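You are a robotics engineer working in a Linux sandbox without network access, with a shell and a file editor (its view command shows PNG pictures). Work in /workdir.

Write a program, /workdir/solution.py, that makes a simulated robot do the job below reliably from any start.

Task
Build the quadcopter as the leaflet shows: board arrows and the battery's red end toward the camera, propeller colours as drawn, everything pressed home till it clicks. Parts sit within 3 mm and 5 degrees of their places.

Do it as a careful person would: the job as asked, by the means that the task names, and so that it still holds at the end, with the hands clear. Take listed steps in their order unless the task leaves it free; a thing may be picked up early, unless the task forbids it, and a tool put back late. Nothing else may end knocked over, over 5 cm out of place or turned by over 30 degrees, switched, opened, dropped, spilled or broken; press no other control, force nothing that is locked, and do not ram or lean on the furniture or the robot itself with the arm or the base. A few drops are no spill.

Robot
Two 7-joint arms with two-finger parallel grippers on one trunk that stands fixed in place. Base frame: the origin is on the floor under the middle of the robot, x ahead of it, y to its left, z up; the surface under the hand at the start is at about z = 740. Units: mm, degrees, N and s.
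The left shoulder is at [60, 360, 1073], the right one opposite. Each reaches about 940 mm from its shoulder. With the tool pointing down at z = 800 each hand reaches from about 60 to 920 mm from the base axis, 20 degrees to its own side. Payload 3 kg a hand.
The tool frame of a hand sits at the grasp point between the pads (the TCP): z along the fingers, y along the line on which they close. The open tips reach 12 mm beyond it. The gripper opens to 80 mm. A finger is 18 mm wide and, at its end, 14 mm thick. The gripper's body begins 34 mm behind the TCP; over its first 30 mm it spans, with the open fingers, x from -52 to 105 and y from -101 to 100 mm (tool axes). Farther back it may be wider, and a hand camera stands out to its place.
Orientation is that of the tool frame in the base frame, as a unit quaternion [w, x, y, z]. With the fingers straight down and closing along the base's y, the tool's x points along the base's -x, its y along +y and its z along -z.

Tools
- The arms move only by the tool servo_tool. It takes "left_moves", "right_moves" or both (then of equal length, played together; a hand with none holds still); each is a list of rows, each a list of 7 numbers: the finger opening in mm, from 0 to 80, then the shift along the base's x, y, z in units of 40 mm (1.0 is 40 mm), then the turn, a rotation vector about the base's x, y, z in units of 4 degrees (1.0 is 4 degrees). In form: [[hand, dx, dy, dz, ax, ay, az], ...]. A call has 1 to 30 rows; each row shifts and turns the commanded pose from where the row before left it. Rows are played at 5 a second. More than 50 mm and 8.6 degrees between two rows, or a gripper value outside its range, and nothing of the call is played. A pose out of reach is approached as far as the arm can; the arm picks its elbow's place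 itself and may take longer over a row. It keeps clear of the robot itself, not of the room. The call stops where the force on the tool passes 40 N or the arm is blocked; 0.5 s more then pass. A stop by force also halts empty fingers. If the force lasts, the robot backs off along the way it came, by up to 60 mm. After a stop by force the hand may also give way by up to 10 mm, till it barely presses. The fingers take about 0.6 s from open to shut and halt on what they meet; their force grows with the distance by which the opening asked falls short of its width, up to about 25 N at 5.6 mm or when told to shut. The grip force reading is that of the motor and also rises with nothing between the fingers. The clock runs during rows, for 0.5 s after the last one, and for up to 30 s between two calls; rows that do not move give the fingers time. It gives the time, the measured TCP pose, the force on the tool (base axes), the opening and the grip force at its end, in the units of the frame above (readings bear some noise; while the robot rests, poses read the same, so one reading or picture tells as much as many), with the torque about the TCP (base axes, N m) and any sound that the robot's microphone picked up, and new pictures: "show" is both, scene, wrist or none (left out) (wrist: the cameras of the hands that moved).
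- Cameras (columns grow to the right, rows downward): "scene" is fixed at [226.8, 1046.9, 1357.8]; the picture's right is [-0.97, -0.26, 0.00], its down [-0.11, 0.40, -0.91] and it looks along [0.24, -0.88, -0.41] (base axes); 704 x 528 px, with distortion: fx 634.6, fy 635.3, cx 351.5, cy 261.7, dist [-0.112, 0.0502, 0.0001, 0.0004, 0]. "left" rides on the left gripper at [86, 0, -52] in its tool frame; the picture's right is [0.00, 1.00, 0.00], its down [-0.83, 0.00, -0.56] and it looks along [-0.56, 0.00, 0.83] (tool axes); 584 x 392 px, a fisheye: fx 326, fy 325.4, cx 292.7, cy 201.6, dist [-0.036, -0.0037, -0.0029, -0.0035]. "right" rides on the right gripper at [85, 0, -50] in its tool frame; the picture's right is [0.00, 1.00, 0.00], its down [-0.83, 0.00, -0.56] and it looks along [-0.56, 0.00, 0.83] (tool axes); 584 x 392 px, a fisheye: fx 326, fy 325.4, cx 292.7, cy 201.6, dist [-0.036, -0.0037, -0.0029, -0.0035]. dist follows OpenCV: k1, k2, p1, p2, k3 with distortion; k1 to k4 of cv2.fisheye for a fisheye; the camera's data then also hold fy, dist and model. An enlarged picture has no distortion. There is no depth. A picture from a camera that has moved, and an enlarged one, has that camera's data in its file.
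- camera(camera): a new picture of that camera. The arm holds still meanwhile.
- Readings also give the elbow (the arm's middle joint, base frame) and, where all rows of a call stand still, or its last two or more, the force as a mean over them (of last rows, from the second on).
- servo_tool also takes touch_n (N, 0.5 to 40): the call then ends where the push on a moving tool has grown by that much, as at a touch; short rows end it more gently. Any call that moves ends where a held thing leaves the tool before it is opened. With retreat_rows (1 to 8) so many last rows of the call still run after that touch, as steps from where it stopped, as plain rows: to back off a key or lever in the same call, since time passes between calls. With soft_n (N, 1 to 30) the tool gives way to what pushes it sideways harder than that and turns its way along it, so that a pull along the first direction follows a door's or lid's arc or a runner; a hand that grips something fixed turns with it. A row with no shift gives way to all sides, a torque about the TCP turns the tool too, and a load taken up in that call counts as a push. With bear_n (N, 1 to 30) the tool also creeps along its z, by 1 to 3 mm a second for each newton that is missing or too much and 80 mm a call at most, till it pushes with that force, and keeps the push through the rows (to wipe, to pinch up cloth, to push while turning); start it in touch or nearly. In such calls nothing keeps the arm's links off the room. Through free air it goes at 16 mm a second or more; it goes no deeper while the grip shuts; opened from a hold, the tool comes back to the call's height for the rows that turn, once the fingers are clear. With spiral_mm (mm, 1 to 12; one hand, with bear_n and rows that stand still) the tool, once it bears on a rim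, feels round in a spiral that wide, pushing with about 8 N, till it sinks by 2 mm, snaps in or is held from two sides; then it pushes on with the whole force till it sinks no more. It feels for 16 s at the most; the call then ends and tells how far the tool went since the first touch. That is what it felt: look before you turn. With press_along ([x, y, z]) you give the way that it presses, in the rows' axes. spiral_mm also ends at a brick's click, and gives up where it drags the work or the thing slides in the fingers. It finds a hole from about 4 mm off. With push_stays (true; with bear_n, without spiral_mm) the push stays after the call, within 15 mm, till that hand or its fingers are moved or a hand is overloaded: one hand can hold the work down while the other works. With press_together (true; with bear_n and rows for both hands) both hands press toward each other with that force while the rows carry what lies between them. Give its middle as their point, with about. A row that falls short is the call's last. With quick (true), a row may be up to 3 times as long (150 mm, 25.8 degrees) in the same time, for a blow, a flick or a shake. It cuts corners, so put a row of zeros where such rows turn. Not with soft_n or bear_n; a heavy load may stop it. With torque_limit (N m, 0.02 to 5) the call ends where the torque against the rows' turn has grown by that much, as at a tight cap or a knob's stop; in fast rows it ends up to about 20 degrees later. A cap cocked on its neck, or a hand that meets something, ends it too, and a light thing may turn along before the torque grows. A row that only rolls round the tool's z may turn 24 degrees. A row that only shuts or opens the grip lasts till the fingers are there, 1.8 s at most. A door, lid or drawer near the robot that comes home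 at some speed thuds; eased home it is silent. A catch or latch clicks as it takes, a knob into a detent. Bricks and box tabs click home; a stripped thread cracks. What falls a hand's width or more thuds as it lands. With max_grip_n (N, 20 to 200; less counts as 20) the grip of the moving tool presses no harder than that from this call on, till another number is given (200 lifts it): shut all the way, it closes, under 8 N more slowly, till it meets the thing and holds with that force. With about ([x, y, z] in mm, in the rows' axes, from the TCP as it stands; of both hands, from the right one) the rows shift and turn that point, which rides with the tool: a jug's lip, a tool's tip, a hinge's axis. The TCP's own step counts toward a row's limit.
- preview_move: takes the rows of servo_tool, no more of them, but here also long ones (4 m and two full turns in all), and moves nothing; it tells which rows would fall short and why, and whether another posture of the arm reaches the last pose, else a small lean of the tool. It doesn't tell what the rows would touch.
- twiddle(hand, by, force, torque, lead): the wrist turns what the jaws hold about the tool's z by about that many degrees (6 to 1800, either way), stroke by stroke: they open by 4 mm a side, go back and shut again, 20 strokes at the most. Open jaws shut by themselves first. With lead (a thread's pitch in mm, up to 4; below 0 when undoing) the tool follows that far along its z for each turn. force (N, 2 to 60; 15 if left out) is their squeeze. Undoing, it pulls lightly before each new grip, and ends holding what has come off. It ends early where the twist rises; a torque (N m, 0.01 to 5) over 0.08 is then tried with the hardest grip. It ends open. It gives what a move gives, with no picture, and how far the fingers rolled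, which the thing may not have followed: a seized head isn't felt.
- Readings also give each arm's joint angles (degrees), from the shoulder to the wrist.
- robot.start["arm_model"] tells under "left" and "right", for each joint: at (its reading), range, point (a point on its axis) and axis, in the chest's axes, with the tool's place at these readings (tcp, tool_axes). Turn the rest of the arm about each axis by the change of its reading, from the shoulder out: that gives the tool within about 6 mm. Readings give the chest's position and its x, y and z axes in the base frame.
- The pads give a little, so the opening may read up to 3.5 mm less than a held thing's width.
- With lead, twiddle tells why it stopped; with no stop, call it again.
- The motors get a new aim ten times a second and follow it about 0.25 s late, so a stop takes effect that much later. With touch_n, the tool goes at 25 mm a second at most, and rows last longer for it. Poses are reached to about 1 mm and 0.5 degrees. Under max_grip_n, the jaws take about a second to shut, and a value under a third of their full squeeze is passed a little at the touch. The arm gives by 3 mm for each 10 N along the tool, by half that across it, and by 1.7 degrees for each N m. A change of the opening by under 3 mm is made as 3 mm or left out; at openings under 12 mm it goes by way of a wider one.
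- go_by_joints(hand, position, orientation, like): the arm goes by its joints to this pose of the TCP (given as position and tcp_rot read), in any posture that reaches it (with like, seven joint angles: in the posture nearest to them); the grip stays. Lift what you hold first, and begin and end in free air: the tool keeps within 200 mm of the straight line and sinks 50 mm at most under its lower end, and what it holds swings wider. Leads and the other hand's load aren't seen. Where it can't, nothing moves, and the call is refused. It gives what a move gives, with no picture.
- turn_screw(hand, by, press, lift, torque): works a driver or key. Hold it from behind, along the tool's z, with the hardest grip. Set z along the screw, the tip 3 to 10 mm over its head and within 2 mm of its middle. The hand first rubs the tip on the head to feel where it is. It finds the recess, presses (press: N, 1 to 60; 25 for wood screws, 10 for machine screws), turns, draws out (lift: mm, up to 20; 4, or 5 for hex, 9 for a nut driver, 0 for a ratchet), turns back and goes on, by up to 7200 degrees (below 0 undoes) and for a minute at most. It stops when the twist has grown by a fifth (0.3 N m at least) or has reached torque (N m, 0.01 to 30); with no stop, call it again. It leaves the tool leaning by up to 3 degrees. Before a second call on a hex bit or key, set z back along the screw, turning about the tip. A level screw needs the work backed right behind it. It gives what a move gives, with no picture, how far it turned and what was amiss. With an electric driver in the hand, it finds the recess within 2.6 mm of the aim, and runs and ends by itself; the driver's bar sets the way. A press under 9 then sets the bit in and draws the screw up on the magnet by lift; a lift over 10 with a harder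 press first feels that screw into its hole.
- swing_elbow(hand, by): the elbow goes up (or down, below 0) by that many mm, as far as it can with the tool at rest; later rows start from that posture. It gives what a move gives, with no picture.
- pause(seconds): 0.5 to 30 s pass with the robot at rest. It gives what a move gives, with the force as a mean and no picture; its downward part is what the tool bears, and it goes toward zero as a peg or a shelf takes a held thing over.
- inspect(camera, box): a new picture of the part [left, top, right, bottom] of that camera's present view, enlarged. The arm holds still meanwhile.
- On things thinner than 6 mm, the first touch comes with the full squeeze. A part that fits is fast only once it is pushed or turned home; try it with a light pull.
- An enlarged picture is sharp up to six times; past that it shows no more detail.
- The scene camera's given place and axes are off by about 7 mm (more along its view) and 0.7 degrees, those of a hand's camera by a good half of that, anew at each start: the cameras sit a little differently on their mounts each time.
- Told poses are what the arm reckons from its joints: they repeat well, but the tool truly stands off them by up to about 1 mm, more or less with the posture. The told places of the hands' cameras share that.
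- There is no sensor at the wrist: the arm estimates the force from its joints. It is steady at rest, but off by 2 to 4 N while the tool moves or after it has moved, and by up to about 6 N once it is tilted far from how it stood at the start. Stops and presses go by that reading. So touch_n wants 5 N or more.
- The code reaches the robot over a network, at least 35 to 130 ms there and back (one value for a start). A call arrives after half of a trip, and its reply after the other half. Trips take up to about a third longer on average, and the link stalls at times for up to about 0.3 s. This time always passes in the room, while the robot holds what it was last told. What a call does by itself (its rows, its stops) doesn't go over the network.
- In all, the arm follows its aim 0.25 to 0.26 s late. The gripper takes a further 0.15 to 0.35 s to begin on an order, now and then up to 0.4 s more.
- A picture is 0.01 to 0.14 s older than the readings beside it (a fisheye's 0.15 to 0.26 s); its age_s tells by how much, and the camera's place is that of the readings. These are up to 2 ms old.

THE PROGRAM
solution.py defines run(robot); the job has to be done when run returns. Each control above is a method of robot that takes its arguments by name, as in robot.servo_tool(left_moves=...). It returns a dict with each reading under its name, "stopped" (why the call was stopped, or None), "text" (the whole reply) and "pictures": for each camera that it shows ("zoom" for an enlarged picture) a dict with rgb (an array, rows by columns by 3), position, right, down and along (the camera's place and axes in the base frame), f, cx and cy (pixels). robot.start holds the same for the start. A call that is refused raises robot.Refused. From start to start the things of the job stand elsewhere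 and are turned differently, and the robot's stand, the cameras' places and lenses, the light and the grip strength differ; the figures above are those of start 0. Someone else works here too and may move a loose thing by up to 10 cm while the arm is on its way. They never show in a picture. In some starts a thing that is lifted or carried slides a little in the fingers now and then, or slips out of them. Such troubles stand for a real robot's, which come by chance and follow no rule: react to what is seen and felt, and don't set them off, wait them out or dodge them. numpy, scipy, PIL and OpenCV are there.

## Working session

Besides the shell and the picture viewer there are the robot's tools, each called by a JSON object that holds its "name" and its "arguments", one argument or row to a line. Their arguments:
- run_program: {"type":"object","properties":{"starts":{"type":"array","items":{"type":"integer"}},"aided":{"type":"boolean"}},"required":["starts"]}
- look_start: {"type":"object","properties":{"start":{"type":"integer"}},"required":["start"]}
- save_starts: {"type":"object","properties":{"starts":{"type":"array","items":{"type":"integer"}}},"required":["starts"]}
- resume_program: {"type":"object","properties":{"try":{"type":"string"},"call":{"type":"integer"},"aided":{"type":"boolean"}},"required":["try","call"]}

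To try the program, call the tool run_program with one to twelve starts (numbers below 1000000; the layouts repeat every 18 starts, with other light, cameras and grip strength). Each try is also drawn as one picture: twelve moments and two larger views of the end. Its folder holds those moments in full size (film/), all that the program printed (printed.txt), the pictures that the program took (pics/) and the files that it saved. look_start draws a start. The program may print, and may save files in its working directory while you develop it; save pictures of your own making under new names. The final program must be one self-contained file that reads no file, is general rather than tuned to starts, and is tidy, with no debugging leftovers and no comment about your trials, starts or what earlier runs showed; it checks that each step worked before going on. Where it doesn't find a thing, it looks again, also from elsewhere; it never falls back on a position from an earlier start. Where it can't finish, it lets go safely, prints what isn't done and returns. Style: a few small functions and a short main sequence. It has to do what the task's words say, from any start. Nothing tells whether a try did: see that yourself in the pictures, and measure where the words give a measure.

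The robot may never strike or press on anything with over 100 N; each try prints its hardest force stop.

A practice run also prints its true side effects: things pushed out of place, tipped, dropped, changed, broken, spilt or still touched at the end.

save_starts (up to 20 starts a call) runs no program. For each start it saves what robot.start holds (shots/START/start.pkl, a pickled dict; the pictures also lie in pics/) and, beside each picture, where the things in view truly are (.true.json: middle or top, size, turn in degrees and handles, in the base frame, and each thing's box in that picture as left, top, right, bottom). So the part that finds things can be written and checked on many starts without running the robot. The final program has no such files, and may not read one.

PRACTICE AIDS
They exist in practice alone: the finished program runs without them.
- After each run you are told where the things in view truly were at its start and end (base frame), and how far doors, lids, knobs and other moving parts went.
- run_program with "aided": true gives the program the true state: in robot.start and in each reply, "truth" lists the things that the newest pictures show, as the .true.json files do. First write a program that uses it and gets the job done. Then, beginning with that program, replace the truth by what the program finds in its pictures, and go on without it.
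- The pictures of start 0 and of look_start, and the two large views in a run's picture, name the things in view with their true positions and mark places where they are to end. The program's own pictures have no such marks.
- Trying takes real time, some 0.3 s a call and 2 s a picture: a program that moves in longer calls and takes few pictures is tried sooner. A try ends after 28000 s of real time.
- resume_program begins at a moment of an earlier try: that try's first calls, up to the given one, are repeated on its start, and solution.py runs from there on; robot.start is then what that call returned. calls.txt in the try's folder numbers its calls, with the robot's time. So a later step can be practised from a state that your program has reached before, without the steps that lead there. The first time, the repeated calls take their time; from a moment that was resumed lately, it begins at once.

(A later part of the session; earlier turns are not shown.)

```bash
cd /workdir; cat runs/007*/printed.txt | cut -c1-200 | head -50
```

```text
== green board
   found 0.65 0.93 [451.88 -19.01 740.09  57.4   -0.    -0.04]
    down d [ 0.63 -0.3  -0.69] F [-1.1 -0.4  0. ] w 50.0 None [] []
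    shut d [ 0.63 -0.2  -0.79] F [-0.9 -0.4  0.1] w 37.0 None [] []
   held 0.29 [-0.43  0.06 -1.23  0.25 -0.56 -0.51]
   frame 0.82 [607.28 116.26 740.13 166.64  -0.02   0.01]
    hover d [ 1.04  0.52 29.34] F [-0.5 -1.   0.5] w 36.6 None [] []
   held 0.33 [ 0.21 -0.21 -0.43  0.01 -0.39 -1.31]
   frame 0.83 [606.96 116.33 740.12 166.63  -0.01   0.02]
    in d [-0.08 -0.61  3.84] F [-1.3 -0.5  4.4] w 36.6 None [] []
    z2 d [ 0.12 -0.71  3.84] F [-1.7 -0.4  5.3] w 36.6 None [] []
    z1 d [ 0.32 -0.71  3.34] F [-2.2 -1.7  8.2] w 36.6 None [] []
    z0 d [ 0.42 -0.11  3.24] F [-1.6 -2.4 10.7] w 36.6 None [] []
    z-1 d [ 0.72 -0.61  2.24] F [-2.3 -2.3 13. ] w 36.6 None [] []
    z-2 d [ 0.72 -0.51  2.14] F [-3.4 -1.9 15.3] w 36.6 None [] []
    z-3.5 d [ 1.12 -0.41  0.44] F [-3.2 -2.1 24.9] w 36.6 None [] []
    z-5 d [ 1.32 -0.91 -0.26] F [-2.7 -1.2 34. ] w 37.0 None [] []
    back d [ 1.22 -0.81 -0.26] F [ 0.  -3.8 33. ] w 37.0 None [] []
    open d [ 1.22 -0.61 -0.16] F [ 0.3 -2.6  1.8] w 45.9 None [] []
   seated 0.82 0.9 [-0.07  0.04 -0.06 -0.07 -0.03  0.03]
== purple board
   found 0.77 0.96 [415.98 -89.5  739.87 112.45   0.02  -0.01]
    down d [-0.68 -0.11 -0.17] F [-0.4 -2.1  1.2] w 50.0 None [] []
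    shut d [-0.68 -0.11  0.03] F [-0.5 -2.   1.1] w 37.0 None [] []
   held 0.82 [ 0.38  1.06  0.41 -0.17 -0.01  0.17]
   frame 0.85 [606.47 116.11 740.16 166.4   -0.01  -0.01]
    hover d [-0.11 -0.56 20.22] F [-0.2 -2.1  1.1] w 37.0 None [] []
   held 0.83 [ 0.02  0.    0.01  0.01 -0.02 -0.01]
   frame 0.85 [606.59 116.36 740.15 166.44   0.01   0.01]
    in d [ 0.16 -0.4   2.75] F [-0.2 -1.2  0.3] w 37.0 None [] []
    z2 d [ 0.16 -0.6   1.95] F [-0.5 -1.4  0.6] w 37.0 None [] []
    z1 d [ 0.26 -0.6   1.65] F [-0.1 -1.2  2.1] w 37.0 None [] []
    z0 d [ 0.46 -0.3   1.65] F [-1.  -2.   4.8] w 37.0 None [] []
    z-1 d [ 0.36 -0.3   1.55] F [ 0.1 -0.8  6.7] w 37.0 None [] []
    z-2 d [ 0.26 -0.2   1.55] F [-0.5 -2.2  8.6] w 37.0 None [] []
    z-3.5 d [ 0.16 -0.1   0.25] F [-3.   0.5 13.5] w 37.0 None ['heard: snap'] ['heard']
    z-5 d [ 0.26 -0.1   0.25] F [-4.7 -0.4 17.5] w 37.0 None [] []
    z-7 d [ 0.46 -0.2  -0.25] F [-9.8  2.9 32.5] w 37.0 None [] []
    back d [ 0.56 -0.2  -0.25] F [-9.7  2.8 32.4] w 37.0 None [] []
    open d [ 1.26  0.2  -0.35] F [ 0.1 -0.6 -0.5] w 46.2 None [] []
   seated 0.69 0.84 [-0.04  0.01  0.25  0.16 -0.    0.02]
== battery
   found 0.94 0.99 [522.87 302.63 739.87 168.87  -0.    -0.01]
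    down d [ 0.63  0.27 -0.07] F [ 0.2 -1.6  1. ] w 38.1 None [] []
    shut d [ 0.73  0.27 -0.17] F [ 0.3 -1.6  1.1] w 25.5 None [] []
   held 0.93 [-0.11 -0.01  0.13 -0.05 -0.11 -0.02]
   frame 0.84 [607.49 116.06 740.21 166.52   0.03   0.  ]
    hover d [-0.28  0.56 10.47] F [ 0.4 -1.9 -0.3] w 25.5 None [] []
   held 0.92 [ 0.22  0.02  0.2   0.01  0.08 -0.02]
   frame 0.85 [607.65 116.08 740.08 166.51   0.03   0.01]
```

```bash
cd /workdir; ls; ls dev; cat dev/p0_head.py dev/p1_geometry.py dev/p2_models.py
```

```text
dev
pics
runs
shots
solution.py
start0
tab.py
X7.pkl
b1.py
b2.py
b3.py
b4.py
ba.py
c1.py
core.py
devlog.py
e1.py
e2.py
e3.py
e4.py
e5.py
frame.pkl
lg.py
map0.py
mont.py
ortho.py
p0_head.py
p1_geometry.py
p2_models.py
p3_vision.py
p4_arm.py
p5_room.py
xlib.py
"""Builds the quadcopter of the leaflet with two arms.

Every part has a small 3D model whose edges are fitted to the pictures of the hand cameras: on the table
before the grasp, in the fingers over its place, and on the frame afterwards.  Lengths are in mm, angles in
degrees, and poses are 4 x 4 matrices in the base frame unless a name says otherwise.
"""
import itertools

import cv2
import numpy as np
from scipy.optimize import least_squares
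from scipy.spatial import ConvexHull
from scipy.spatial.transform import Rotation


# ---------------------------------------------------------------- poses and shapes

def pose(x=0.0, y=0.0, z=0.0, yaw=0.0, pitch=0.0, roll=0.0):
    T = np.eye(4)
    T[:3, :3] = Rotation.from_euler("ZYX", [yaw, pitch, roll], degrees=True).as_matrix()
    T[:3, 3] = x, y, z
    return T


def twist(step):
    """The pose of a shift (mm) and a rotation vector (radians)."""
    T = np.eye(4)
    T[:3, :3], T[:3, 3] = cv2.Rodrigues(np.array(step[3:6], float))[0], step[:3]
    return T


def untwist(T):
    return np.r_[T[:3, 3], Rotation.from_matrix(T[:3, :3]).as_rotvec()]


inv = np.linalg.inv


def apply(T, points):
    return np.asarray(points, float) @ T[:3, :3].T + T[:3, 3]


def unit(v):
    return v / (np.linalg.norm(v, axis=-1, keepdims=True) + 1e-12)


def yaw_of(T):
    return np.degrees(np.arctan2(T[1, 0], T[0, 0]))


def angle(a, b):
    return np.degrees(np.arccos(np.clip(np.sum(unit(a) * unit(b), -1), -1, 1)))


def ring(radius, z, x=0.0, y=0.0, corners=32):
    a = np.linspace(0, 2 * np.pi, corners, endpoint=False)
    return np.c_[x + radius * np.cos(a), y + radius * np.sin(a), np.full(corners, z)]


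def outline(length, width, z, x=0.0, y=0.0, corner=0.0):
    """A level rectangle, its corners rounded."""
    points = []
    for quarter, (sx, sy) in enumerate([(1, 1), (-1, 1), (-1, -1), (1, -1)]):
        for a in (quarter + np.linspace(0, 1, 5 if corner else 1)) * np.pi / 2:
            points.append([x + sx * (length / 2 - corner) + corner * np.cos(a),
                           y + sy * (width / 2 - corner) + corner * np.sin(a), z])
    return np.array(points)


def mirrored(half, z):
    """A level polygon from its half on the +y side."""
    return np.array([(x, y, z) for x, y in half] + [(x, -y, z) for x, y in half[::-1] if y])


def prism(base, top):
    return np.r_[base, base * [1, 1, 0] + [0, 0, top]]


def lathe(profile, x=0.0, y=0.0, corners=32):
    return np.vstack([ring(radius, z, x, y, corners) for radius, z in profile])


def pillow(length, width, height, fillet):
    """A box with rounded edges that stands on z = 0."""
    arc = [(fillet * np.sin(a), fillet * (1 - np.cos(a))) for a in np.radians([1, 22, 45, 68, 90])]
    return np.vstack([outline(length - 2 * (fillet - r), width - 2 * (fillet - r), z, corner=r)
                      for r, rise in arc for z in (rise, height - rise)])


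class Shape:
    """Convex solids and lines drawn on their upper faces, as points along the edges that a camera may see."""

    def __init__(self, solids, lines=(), step=1.0):
        self.solids, self.lines, self.hulls, edges = solids, list(lines), [], []
        for corners in solids:
            hull = ConvexHull(corners)
            self.hulls.append(np.unique(hull.equations.round(4), axis=0))
            face, k = np.nonzero(hull.neighbors > np.arange(len(hull.simplices))[:, None])
            ends = corners[hull.simplices[face[:, None], (k[:, None] + [1, 2]) % 3]]
            normals = np.stack([hull.equations[face, :3], hull.equations[hull.neighbors[face, k], :3]], 1)
            edges.append(np.concatenate([ends, normals], 1)[angle(normals[:, 0], normals[:, 1]) > 1])
        for line in lines:
            up = np.tile([0.0, 0.0, 1.0], (len(line), 1))
            edges.append(np.stack([line, np.roll(line, 1, 0), up, up], 1))
        a, b, n1, n2 = np.concatenate(edges).transpose(1, 0, 2)
        length = np.linalg.norm(b - a, axis=1)
        count = np.ceil(length / step).astype(int)
        edge = np.repeat(np.arange(len(a)), count)
        share = np.concatenate([(np.arange(n) + 0.5) / n for n in count])
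        self.points = a[edge] + (b - a)[edge] * share[:, None]
        self.tangents, self.n1, self.n2 = unit(b - a)[edge], n1[edge], n2[edge]
        self.weights = (length / np.maximum(count, 1))[edge]
        bend = angle(self.n1, self.n2)
        self.crease = (bend > 27) | (bend < 0.5)
        self.corners = np.vstack([*solids, *lines])
        self.middle = (self.corners.min(0) + self.corners.max(0)) / 2
        self.radius = np.linalg.norm(self.corners - self.middle, axis=1).max()

    def hides(self, points, eye):
        """Which of the points lie behind a solid as seen from the eye (all in the shape's own frame)."""
        rays = unit(eye - points)
        hidden = np.zeros(len(points), bool)
        for planes in self.hulls:
            slope = rays @ planes[:, :3].T + 1e-9
            reach = -(points @ planes[:, :3].T + planes[:, 3] + 0.05) / slope
            enter = np.where(slope < 0, reach, 0).max(1)
            hidden |= np.maximum(enter, 0) < np.where(slope > 0, reach, np.inf).min(1)
        return hidden

    def visible(self, eye):
        rays = unit(eye - self.points)
        a, b = np.sum(rays * self.n1, 1), np.sum(rays * self.n2, 1)
        found = np.nonzero((a * b < 0) | (self.crease & (a > 0) & (b > 0)))[0]
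        return found[~self.hides(self.points[found], eye)]


# ---------------------------------------------------------------- the kit (x forward, z up from the underside)

TABLE = 740.0
DECK = 16.0
CUPS = [(75, 82), (75, -82), (-75, -82), (-75, 82)]
CORNERS = list(itertools.product((-15.25, 15.25), repeat=2))


def frame_shape():
    solids = [prism(mirrored([(88, 13), (60, 27), (-6, 27), (-80, 18), (-100, 8)], 10), DECK),
              prism(outline(75.9, 31.9, DECK, -39.5, corner=1.5), 22),
              prism(outline(21.7, 24.7, DECK, 76, corner=1.5), 21), prism(ring(7, DECK, -91), 26)]
    lines = [outline(72.3, 28.3, 22, -39.5), outline(18.15, 21.15, 21, 76), ring(4.2, 26, -91)]
    for x, y in CUPS:
        strut = apply(pose(x, y, yaw=np.degrees(np.arctan2(y, x))), prism(outline(59, 13.1, 10, -45.5), DECK))
        solids += [prism(ring(17.1, 10, x, y), 22), strut]
        lines.append(ring(15, 22, x, y))
    solids += [lathe([(1.5, DECK), (1.5, 39.5), (0.5, 41)], 30 + x, y, 16) for x, y in CORNERS]
    for side in (1, -1):
        solids += [prism(outline(27.7, 1.7, DECK, 30, side * 21.6), 18.6),
                   prism(outline(2.8, 27.7, DECK, 30 + side * 24.05), 18.6)]
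    return Shape(solids, lines, 2.0)


def board_shape():
    solids = [prism(outline(38, 38, 4.15, corner=3.7), 5.8), prism(outline(18, 15, 5.8), 8.3)]
    solids += [prism(outline(18, 5.8, 1, y=y), 8.8) for y in (16.1, -16.1)]
    solids += [prism(ring(3.7, 0, x, y, 24), 10) for x, y in CORNERS]
    arrow = mirrored([(8.6, 0), (-0.1, 6.45), (-0.1, 2.1), (-8.1, 2.1)], 8.3)
    return Shape(solids, [ring(1.7, 10, x, y, 16) for x, y in CORNERS] + [arrow], 0.8)


def camera_shape():
    lens = apply(pose(z=14, pitch=90), lathe([(5.4, 8), (6.5, 12.2), (6.5, 19.1)]))
    return Shape([pillow(16, 19, 22, 1.1), lens], [], 0.6)


def battery_shape():
    return Shape([pillow(70, 26.1, 21, 1.9)], [np.array([[23.7, -11, 21], [23.7, 11, 21]])], 0.8)


def canopy_shape():
    shell = np.r_[prism(outline(57, 51, 0, corner=4.1), 26), outline(51, 45, 31, corner=5)]
    return Shape([shell], [outline(2.75, 25.75, 31, 6 * k, corner=1.35) for k in range(-3, 4)], 0.8)


def motor_shape():
    return Shape([prism(ring(14, 0), 7), prism(ring(14, 7), 20), lathe([(2.5, 20), (2.5, 28), (1.5, 29)], corners=16)],
                 [], 0.6)


def aerial_shape():
    return Shape([lathe([(2.4, 0), (3, 1), (3, 8)]), prism(ring(5.1, 8), 16.1), prism(ring(2.2, 16.1), 50),
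                  lathe([(5, 50), (9.05, 54), (9.05, 68.1), (7, 70.2)])], [], 0.6)


def propeller_shape(hand):
    radii = [8, 12, 17, 23, 29, 35, 41, 46, 50.7]
    upper = [radii, [4.7, 6.5, 8.05, 8.9, 8.5, 7, 4.35, 1.4, -2], [7, 7.7, 8.15, 8.25, 7.8, 7.1, 6.35, 5.75, 5]]
    lower = [radii, [-4.5, -6.3, -7.95, -9.25, -9.65, -9.3, -8.25, -7.1, -4.5], [2.4, 1.8, 1.3, 1.1, 1.4, 2.1, 2.95, 3.65, 4.1]]
    blade = np.r_[np.transpose(upper), np.transpose(lower)[::-1]] * [1, hand, 1]
    return Shape([prism(ring(7.53, 0), 9)], [ring(2.5, 9, corners=16), blade, blade * [-1, -1, 1]], 0.7)


def pad_shape(opening):
    return Shape([prism(outline(18, 14, -12, y=side * (opening / 2 + 7)), 6) for side in (1, -1)]
                 + [np.r_[outline(19, 8, 6, y=side * (opening / 2 + 12)), outline(22, 27, 23, y=side * (opening / 2 + 13)),
                          outline(22, 27, 36, y=side * (opening / 2 + 13))] for side in (1, -1)], step=50)


FRAME = frame_shape()


class Part:
    """A part: its shape, its seat on the frame, how it is held, and where it is (T; None while unknown).

    holds: (point, yaw of the hand, width); tip: how far the finger tips stay over its underside;
    entry: how far over its seat it first meets something; turns: the yaws that look alike."""

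    def __init__(self, name, shape, seat, holds, tip, entry, turns=(0,)):
        self.name, self.shape, self.seat, self.holds = name, shape, seat, holds
        self.tip, self.entry, self.turns = tip, entry, turns
        self.T, self.home = None, False


def kit():
    """The parts in the leaflet's order."""
    board, motor, round_ = board_shape(), motor_shape(), range(0, 360, 15)
    parts = [Part("green board", board, pose(30, 0, DECK), [((0, 0, 5), 0, 38)], 3.4, 25),
             Part("purple board", board, pose(30, 0, DECK + 10), [((0, 0, 5), 0, 38)], 2.0, 15),
             Part("camera", camera_shape(), pose(76, 0, DECK), [((0, 0, 11), 0, 19)], 6.5, 5),
             Part("battery", battery_shape(), pose(-39.5, 0, DECK), [((0, 0, 10), 0, 26)], 7.5, 6),
             Part("canopy", canopy_shape(), pose(30, 0, DECK), [((0, 0, 15), 0, 51)], 7.5, 25, (0, 180))]
    parts += [Part("motor", motor, pose(x, y, DECK), [((0, 0, 10), 0, 28)], 7.5, 6, round_) for x, y in CUPS]
    parts += [Part("aerial", aerial_shape(), pose(-91, 0, 18), [((0, 0, 61), 0, 18)], 1.5, 8, round_)]
    for (x, y), (colour, hand) in zip(CUPS, [("orange", 1), ("blue", -1)] * 2):
        parts.append(Part(colour + " propeller", propeller_shape(hand), pose(x, y, DECK + 20),
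                          [((0, 0, 4.5), 0, 15)], 1.2, 9, (0, 180)))
    return parts
```

```bash
cd /workdir; cat dev/p3_vision.py dev/p4_arm.py dev/p5_room.py
```

```text
# ---------------------------------------------------------------- pictures and fitting shapes to them

class View:
    """A picture with its lens, the camera's pose, and the (shape, pose) pairs known to stand in the way."""

    def __init__(self, rgb, lens, T, blockers=()):
        self.rgb, self.lens, self.T, self.blockers = rgb, lens, T, list(blockers)
        self.eye = T[:3, 3]

    def project(self, points):
        q, lens = (np.asarray(points, float) - self.eye) @ self.T[:3, :3], self.lens
        if lens.get("model") == "fisheye":
            off_axis = np.hypot(q[..., :1], q[..., 1:2]) + 1e-9
            theta = np.minimum(np.arctan2(off_axis, q[..., 2:]), 1.25)
            flat = q[..., :2] / off_axis * theta * np.polyval([*lens["dist"][::-1], 1], theta ** 2)
        else:
            flat = q[..., :2] / np.maximum(q[..., 2:], 1e-3)
        return flat * [lens["f"], lens.get("fy", lens["f"])] + [lens["cx"], lens["cy"]]

    def inside(self, pixels, margin=2):
        return np.all((pixels >= margin) & (pixels < np.array(self.rgb.shape[1::-1]) - margin - 1), axis=-1)

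    def scale(self, point):
        """Pixels per mm at a point."""
        across = unit(np.cross(point - self.eye, self.T[:3, 1]))
        return np.linalg.norm(self.project(point + across) - self.project(point))

    def sample(self, points, blur=0.0):
        pixels = self.project(points).astype(np.float32)
        rgb = cv2.GaussianBlur(self.rgb, (0, 0), blur) if blur > 0.3 else self.rgb
        return cv2.remap(rgb, pixels[..., 0], pixels[..., 1], cv2.INTER_LINEAR, borderMode=cv2.BORDER_REPLICATE)

    def hidden(self, points):
        hidden = ~self.inside(self.project(points))
        for shape, T in self.blockers:
            hidden |= shape.hides(apply(inv(T), points), apply(inv(T), self.eye))
        return hidden

    def edges(self, shape, T):
        """The shape's edge points that show here: places, pixels, normals in the picture and weights."""
        found = shape.visible(apply(inv(T), self.eye))
        found = found[~self.hidden(apply(T, shape.points[found]))]
        points, tangents = apply(T, shape.points[found]), shape.tangents[found] @ T[:3, :3].T
        pixels = self.project(points)
        along = unit(self.project(points + 0.1 * tangents) - pixels)
        seen_length = np.linalg.norm(np.cross(tangents, unit(points - self.eye)), axis=1)
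        return points, pixels, along[:, ::-1] * [-1, 1], shape.weights[found] * seen_length


def tones(rgb, blur):
    """Colours on a scale on which dark things have as much contrast as light ones."""
    return np.log(cv2.GaussianBlur(rgb.astype(np.float32), (0, 0), blur) + 30)


def edge_offsets(image, pixels, normals, span):
    """How far along each normal the best edge lies (pixels), and how strong it is (0 to 1)."""
    step = max(0.5, span / 10)
    offsets = np.arange(-np.ceil(span / step) - 2, np.ceil(span / step) + 3) * step
    grid = (pixels[:, None] + offsets[:, None] * normals[:, None]).astype(np.float32)
    profile = cv2.remap(image, grid[..., 0], grid[..., 1], cv2.INTER_CUBIC, borderMode=cv2.BORDER_REPLICATE)
    slope = np.linalg.norm(profile[:, 2:] - profile[:, :-2], axis=2) / step / 2
    before, here, after = slope[:, :-2], slope[:, 1:-1], slope[:, 2:]
    strength = np.where((here > before) & (here >= after), here ** 2 / (here ** 2 + 0.035 ** 2), 0)
    best = np.argmax(strength * np.sqrt(here) * np.exp(-2 * (offsets[2:-2] / span) ** 2), 1)
    a, b, c, strength = (v[np.arange(len(best)), best] for v in (before, here, after, strength))
    return offsets[2:-2][best] + step * np.clip((a - c) / (2 * (a - 2 * b + c) - 1e-9), -1, 1), strength


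def refine(views, shape, start, slack, spans=(2.0, 1.2, 0.7, 0.4)):
    """Fits a shape's pose to the edges in the views.  slack tells how far it may be from the start (mm along
    and degrees about its own axes).  Gives the pose and the share of the shape's edges that were found."""
    T, stiffness = start, np.diag(1 / np.r_[slack[:3], np.radians(slack[3:])] ** 2)
    for span in spans:
        reach = [max(span * view.scale(apply(T, shape.middle)), 1.5) for view in views]
        images = [tones(view.rgb, max(0.7, r / 6)) for view, r in zip(views, reach)]
        for _ in range(2):
            rows, hits, total = [], 0.0, 1e-9
            for view, image, r in zip(views, images, reach):
                points, pixels, normals, weights = view.edges(shape, T)
                if len(points) < 10:
                    continue
                offsets, strength = edge_offsets(image, pixels, normals, r)
                nudged = [apply(T @ twist(1e-3 * e) @ inv(T), points) for e in np.eye(6)]
                slopes = np.stack([np.sum((view.project(p) - pixels) * normals, 1) for p in nudged], 1) * 1e3
                rows.append(np.c_[slopes / r, offsets / r, weights * strength])
                hits += np.sum(weights * strength * (np.abs(offsets) < 0.6 * r))
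                total += weights.sum()
            if not rows:
                return T, 0.0
            slopes, offsets, weights = np.split(np.vstack(rows), [6, 7], axis=1)
            step = np.zeros(6)
            for width in (1.0, 0.7, 0.5, 0.5):
                weighted = (slopes * weights / (1 + ((offsets - slopes @ step[:, None]) / width) ** 2) ** 2).T
                step = np.linalg.solve(weighted @ slopes + stiffness,
                                       weighted @ offsets[:, 0] - stiffness @ untwist(inv(start) @ T))
            T = T @ twist(step)
    return T, hits / total


def edge_field(view, centre, size, detail):
    """A small undistorted view aimed at a point, and the direction of the edges in it (as doubled angles)."""
    half, distance = int(size * detail) + 4, np.linalg.norm(centre - view.eye)
    along = unit(centre - view.eye)
    right = unit(np.cross(view.T[:3, 1], along))
    T = np.eye(4)
    T[:3] = np.c_[right, np.cross(along, right), along, view.eye]
    grid = np.stack(np.meshgrid(*[np.arange(-half, half + 1) / detail] * 2), -1)
    rgb = view.sample(centre + grid @ T[:3, :2].T, blur=0.4 * view.scale(centre) / detail)
    image = tones(rgb, 0.8)
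    dx, dy = (cv2.Sobel(image, cv2.CV_32F, *order) / 8 for order in ((1, 0), (0, 1)))
    xx, yy, xy = (np.sum(product, 2) for product in (dx * dx, dy * dy, dx * dy))
    field = np.dstack([xx - yy, 2 * xy]) / (xx + yy + 0.08 ** 2)[..., None]
    return View(rgb, dict(f=detail * distance, cx=half, cy=half), T), field.astype(np.float32)


def search(view, shape, guesses, reach, detail=2.0, level=True):
    """Slides each guessed pose by up to reach mm (level, or else across the line of sight) to where its edges
    match the picture best.  Gives (score, pose) pairs, the best first."""
    centres = np.array([apply(T, shape.middle) for T in guesses])
    centre = centres.mean(0)
    size = 1.15 * shape.radius + np.linalg.norm(centres - centre, axis=1).max() + reach
    aimed, field = edge_field(view, centre, size, detail)
    margin, found = int(np.ceil(reach * detail)), []
    for T, middle in zip(guesses, centres):
        points, pixels, normals, weights = view.edges(shape, T)
        if len(points) < 10:
            continue
        cells = np.clip(np.round(aimed.project(points)).astype(int) - margin, 0, len(field) - 2 * margin - 1)
        turn = np.arctan2(*(aimed.T[:3, 0] @ view.T[:3, :2])[::-1])
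        doubled = 2 * (np.arctan2(normals[:, 1], normals[:, 0]) - turn)
        template = np.zeros((len(field) - 2 * margin,) * 2 + (2,), np.float32)
        np.add.at(template, (cells[:, 1], cells[:, 0]), weights[:, None] * np.c_[np.cos(doubled), np.sin(doubled)])
        _, score, _, best = cv2.minMaxLoc(cv2.matchTemplate(field, template, cv2.TM_CCORR))
        ray = middle + aimed.T[:3, :2] @ (np.array(best) - margin) / detail - view.eye
        spot = view.eye + (ray * (middle[2] - view.eye[2]) / ray[2] if level else ray)
        found.append((score / weights.sum(), pose(*(spot - middle)) @ T))
    return sorted(found, key=lambda match: -match[0])


# ---------------------------------------------------------------- the arms

TOOL = pose(pitch=180)    # A hand's pose is that of its TCP with z up the fingers and x away from the camera.


def camera_pose(picture):
    T = np.eye(4)
    T[:3, :3] = Rotation.from_matrix(np.c_[picture["right"], picture["down"], picture["along"]]).as_matrix()
    T[:3, 3] = picture["position"]
    return T


class Arm:
    """One arm: where it is, where it was told to be, what it can reach, and its camera."""

    def __init__(self, robot, side):
        self.robot, self.side, self.sign = robot, side, 1 if side == "left" else -1
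        joints = np.array(robot.start["arm_model"][side]["point"])
        self.shoulder = joints[0] + robot.start["chest position"]
        self.upper, self.fore, self.offset = np.linalg.norm(joints[[3, 4, 6]] - joints[[0, 3, 5]], axis=1) * [1, 1, 0] + [0, 0, 88]
        self.read(robot.start)
        self.aim, self.opening = self.T, 80.0
        self.lens = {key: value for key, value in robot.start["pictures"][side].items() if key != "rgb"}
        self.mount = inv(self.T) @ camera_pose(self.lens)
        self.correction = np.eye(4)

    def read(self, reply):
        w, x, y, z = reply[self.side + "_tcp_rot"]
        self.T = pose(*reply[self.side + "_position"]) @ twist([0, 0, 0, *Rotation.from_quat([x, y, z, w]).as_rotvec()]) @ TOOL
        self.width, self.force = reply[self.side + "_grip_width"], np.array(reply[self.side + "_wrist_force"])

    def posture(self, T):
        """With the elbow up: the reach to spare, the wrist's bend and roll, and the places of wrist and elbow."""
        up = T[:3, 2]
        knuckle = T[:3, 3] + 207 * up
        forearm = unit((knuckle - self.shoulder) * [1, 1, 0])
        for _ in range(5):
            out = unit(forearm - up * (forearm @ up))
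            wrist = knuckle - self.offset * out
            span = np.linalg.norm(wrist - self.shoulder)
            ahead = (wrist - self.shoulder) / span
            over = unit([0, 0, 1] - ahead * ahead[2])
            dip = np.arccos(np.clip((self.fore ** 2 + span ** 2 - self.upper ** 2) / (2 * self.fore * span), -1, 1))
            forearm = ahead * np.cos(dip + 0.211) - over * np.sin(dip + 0.211)
        elbow = wrist - self.fore * (ahead * np.cos(dip) - over * np.sin(dip))
        bend = angle(forearm, -up) * np.sign(out[:2] @ ahead[:2])
        roll = self.sign * np.degrees(np.arctan2(np.cross(out, T[:3, 0]) @ up, out @ T[:3, 0]))
        return self.upper + self.fore - span, bend, (roll + 225) % 360 - 225, wrist, elbow

    def ease(self, T):
        """How far the pose is inside the arm's limits (mm or degrees); below 0 it is out of bounds."""
        spare, bend, roll, _, _ = self.posture(T)
        return min(spare - 2, 480 - spare, bend - 12, 150 - bend, 110 - roll, roll + 200)

    def coordinates(self, T):
        """x, y, z, yaw, pitch and roll, the yaw counted the way round that the wrist can go."""
        yaw, pitch, roll = Rotation.from_matrix(T[:3, :3]).as_euler("ZYX", degrees=True)
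        _, _, turn, wrist, _ = self.posture(T)
        near = np.degrees(np.arctan2(*(wrist - self.shoulder)[1::-1])) + self.sign * turn
        return np.array([*T[:3, 3], near + (yaw - near + 180) % 360 - 180, pitch, roll])

    def between(self, a, b, stride, turn=7.0):
        a, b = self.coordinates(a), self.coordinates(b)
        count = int(max(np.linalg.norm((b - a)[:3]) / stride, np.abs(b - a)[3:].sum() / turn)) + 1
        return [pose(*(a + (b - a) * k / count)) for k in range(1, count + 1)]

    def move(self, *goals, stride=40.0, opening=None, rest=0, **limits):
        """Goes through the poses in straight lines.  Gives the last reply."""
        self.opening = self.opening if opening is None else float(np.clip(opening, 0, 80))
        path = [self.aim]
        for goal in goals:
            path += self.between(path[-1], goal, stride)
        path += [path[-1]] * rest
        rows = [[self.opening, *((b[:3, 3] - a[:3, 3]) / 40).tolist(), *(np.degrees(untwist(b @ inv(a))[3:]) / 4).tolist()]
                for a, b in zip(path, path[1:])]
        for first in range(0, len(rows), 30):
            reply = self.robot.servo_tool(**{self.side + "_moves": rows[first:first + 30]}, **limits)
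            self.read(reply)
            self.aim = path[min(first + 30, len(rows))]
            miss = untwist(inv(self.aim) @ self.T)
            if reply["stopped"] or np.linalg.norm(miss[:3]) > 4:
                self.aim = self.T
                break
            if goals and not limits:
                self.aim = self.aim @ twist(0.25 * miss)
        return reply

    def grip(self, opening):
        return self.move(opening=opening, rest=1)

    def view(self, blockers=()):
        """The camera's view as it stands, without a picture."""
        return View(np.zeros((392, 584, 3), np.uint8), self.lens, self.T @ self.mount @ self.correction, blockers)

    def picture(self, points=None, blockers=()):
        """A new picture; with points, enlarged to show just them."""
        if points is None:
            picture = self.robot.camera(camera=self.side)["pictures"][self.side]
        else:
            pixels = np.clip(self.view().project(points), 0, [584, 392])
            middle = np.clip((pixels.min(0) + pixels.max(0)) / 2, 35, [549, 357])
            half = np.maximum(np.ptp(pixels, axis=0) / 2, 35)
            box = np.r_[np.maximum(middle - half, 0), np.minimum(middle + half, [584, 392])]
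            picture = self.robot.inspect(camera=self.side, box=[int(v) for v in box])["pictures"]["zoom"]
        told = camera_pose(picture)
        self.T = told @ inv(self.mount)
        return View(picture["rgb"], picture, told @ self.correction, [(pad_shape(self.width), self.T), *blockers])

    def facing(self, point, yaw, pitch, distance):
        """The pose from which the camera looks straight at a point."""
        T = pose(yaw=yaw, pitch=pitch)
        return pose(*(point - apply(T @ self.mount, [0, 0, distance]))) @ T


# ---------------------------------------------------------------- keeping clear of things

def sheet(x, y, z, step=4.0):
    """Points on a box given by its (low, high) ranges: its underside and its four sides."""
    axes = [np.linspace(low, high, int((high - low) / step) + 2) for low, high in (x, y, z)]
    grid = np.stack(np.meshgrid(*axes), -1).reshape(-1, 3)
    return grid[np.isin(grid[:, 0], x) | np.isin(grid[:, 1], y) | (grid[:, 2] == z[0])]


FINGER = np.vstack([sheet((-9, 9), (0, 15), (-9, 6), 3), sheet((-6.5, 6.5), (0, 15), (-12, -11), 3),
                    sheet((-11, 11), (4, 22), (8, 14)), sheet((-12, 12), (0, 29), (20, 30))])
BODY = np.vstack([sheet((-22, 22), (-104, 104), (31, 40), 8), sheet((-34, 34), (-106, 106), (55, 110), 14),
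                  sheet((24, 55), (-17, 17), (38, 78), 8), sheet((-92, -72), (-17, 17), (31, 40), 8),
                  sheet((-108, -30), (-17, 17), (46, 76), 8), sheet((-50, 50), (-85, 85), (110, 160), 25),
                  sheet((-55, 55), (-55, 55), (160, 290), 28)])
JOINT = lathe([(35, -50), (55, -28), (62, 0)], corners=10)


def hand_points(opening):
    finger = FINGER + [0, opening / 2, 0]
    return np.vstack([finger, finger * [1, -1, 1], BODY])


class Relief:
    """The height of whatever stands on the table, in cells of 1 mm."""
    CORNER, SIZE = np.array([150, -900]), (1100, 1700)

    def __init__(self, solids):
        self.heights = np.full(self.SIZE, TABLE, np.float32)
        for solid in sorted(solids, key=lambda solid: solid[:, 2].max()):
            footprint = cv2.convexHull(np.round(solid[:, 1::-1] - self.CORNER[::-1]).astype(np.int32))
            cv2.fillConvexPoly(self.heights, footprint, float(solid[:, 2].max()))
        self.heights = cv2.dilate(self.heights, np.ones((3, 3)))

    def clearance(self, points):
        """How far the points could sink before one of them meets something."""
        cells = np.clip(np.round(points[:, :2] - self.CORNER).astype(int), 0, np.array(self.SIZE) - 1)
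        return np.min(points[:, 2] - self.heights[cells[:, 0], cells[:, 1]])

    def clearance_of(self, arm, T, points):
        """The same for an arm's pose with the points that ride on its hand."""
        wrist, elbow = arm.posture(T)[3:]
        forearm = [JOINT + wrist + (elbow - wrist) * share for share in (0, 0.2, 0.4)]
        return self.clearance(np.vstack([apply(T, points), *forearm]))


def solids_at(shape, T):
    return [apply(T, solid) for solid in shape.solids + shape.lines]
```

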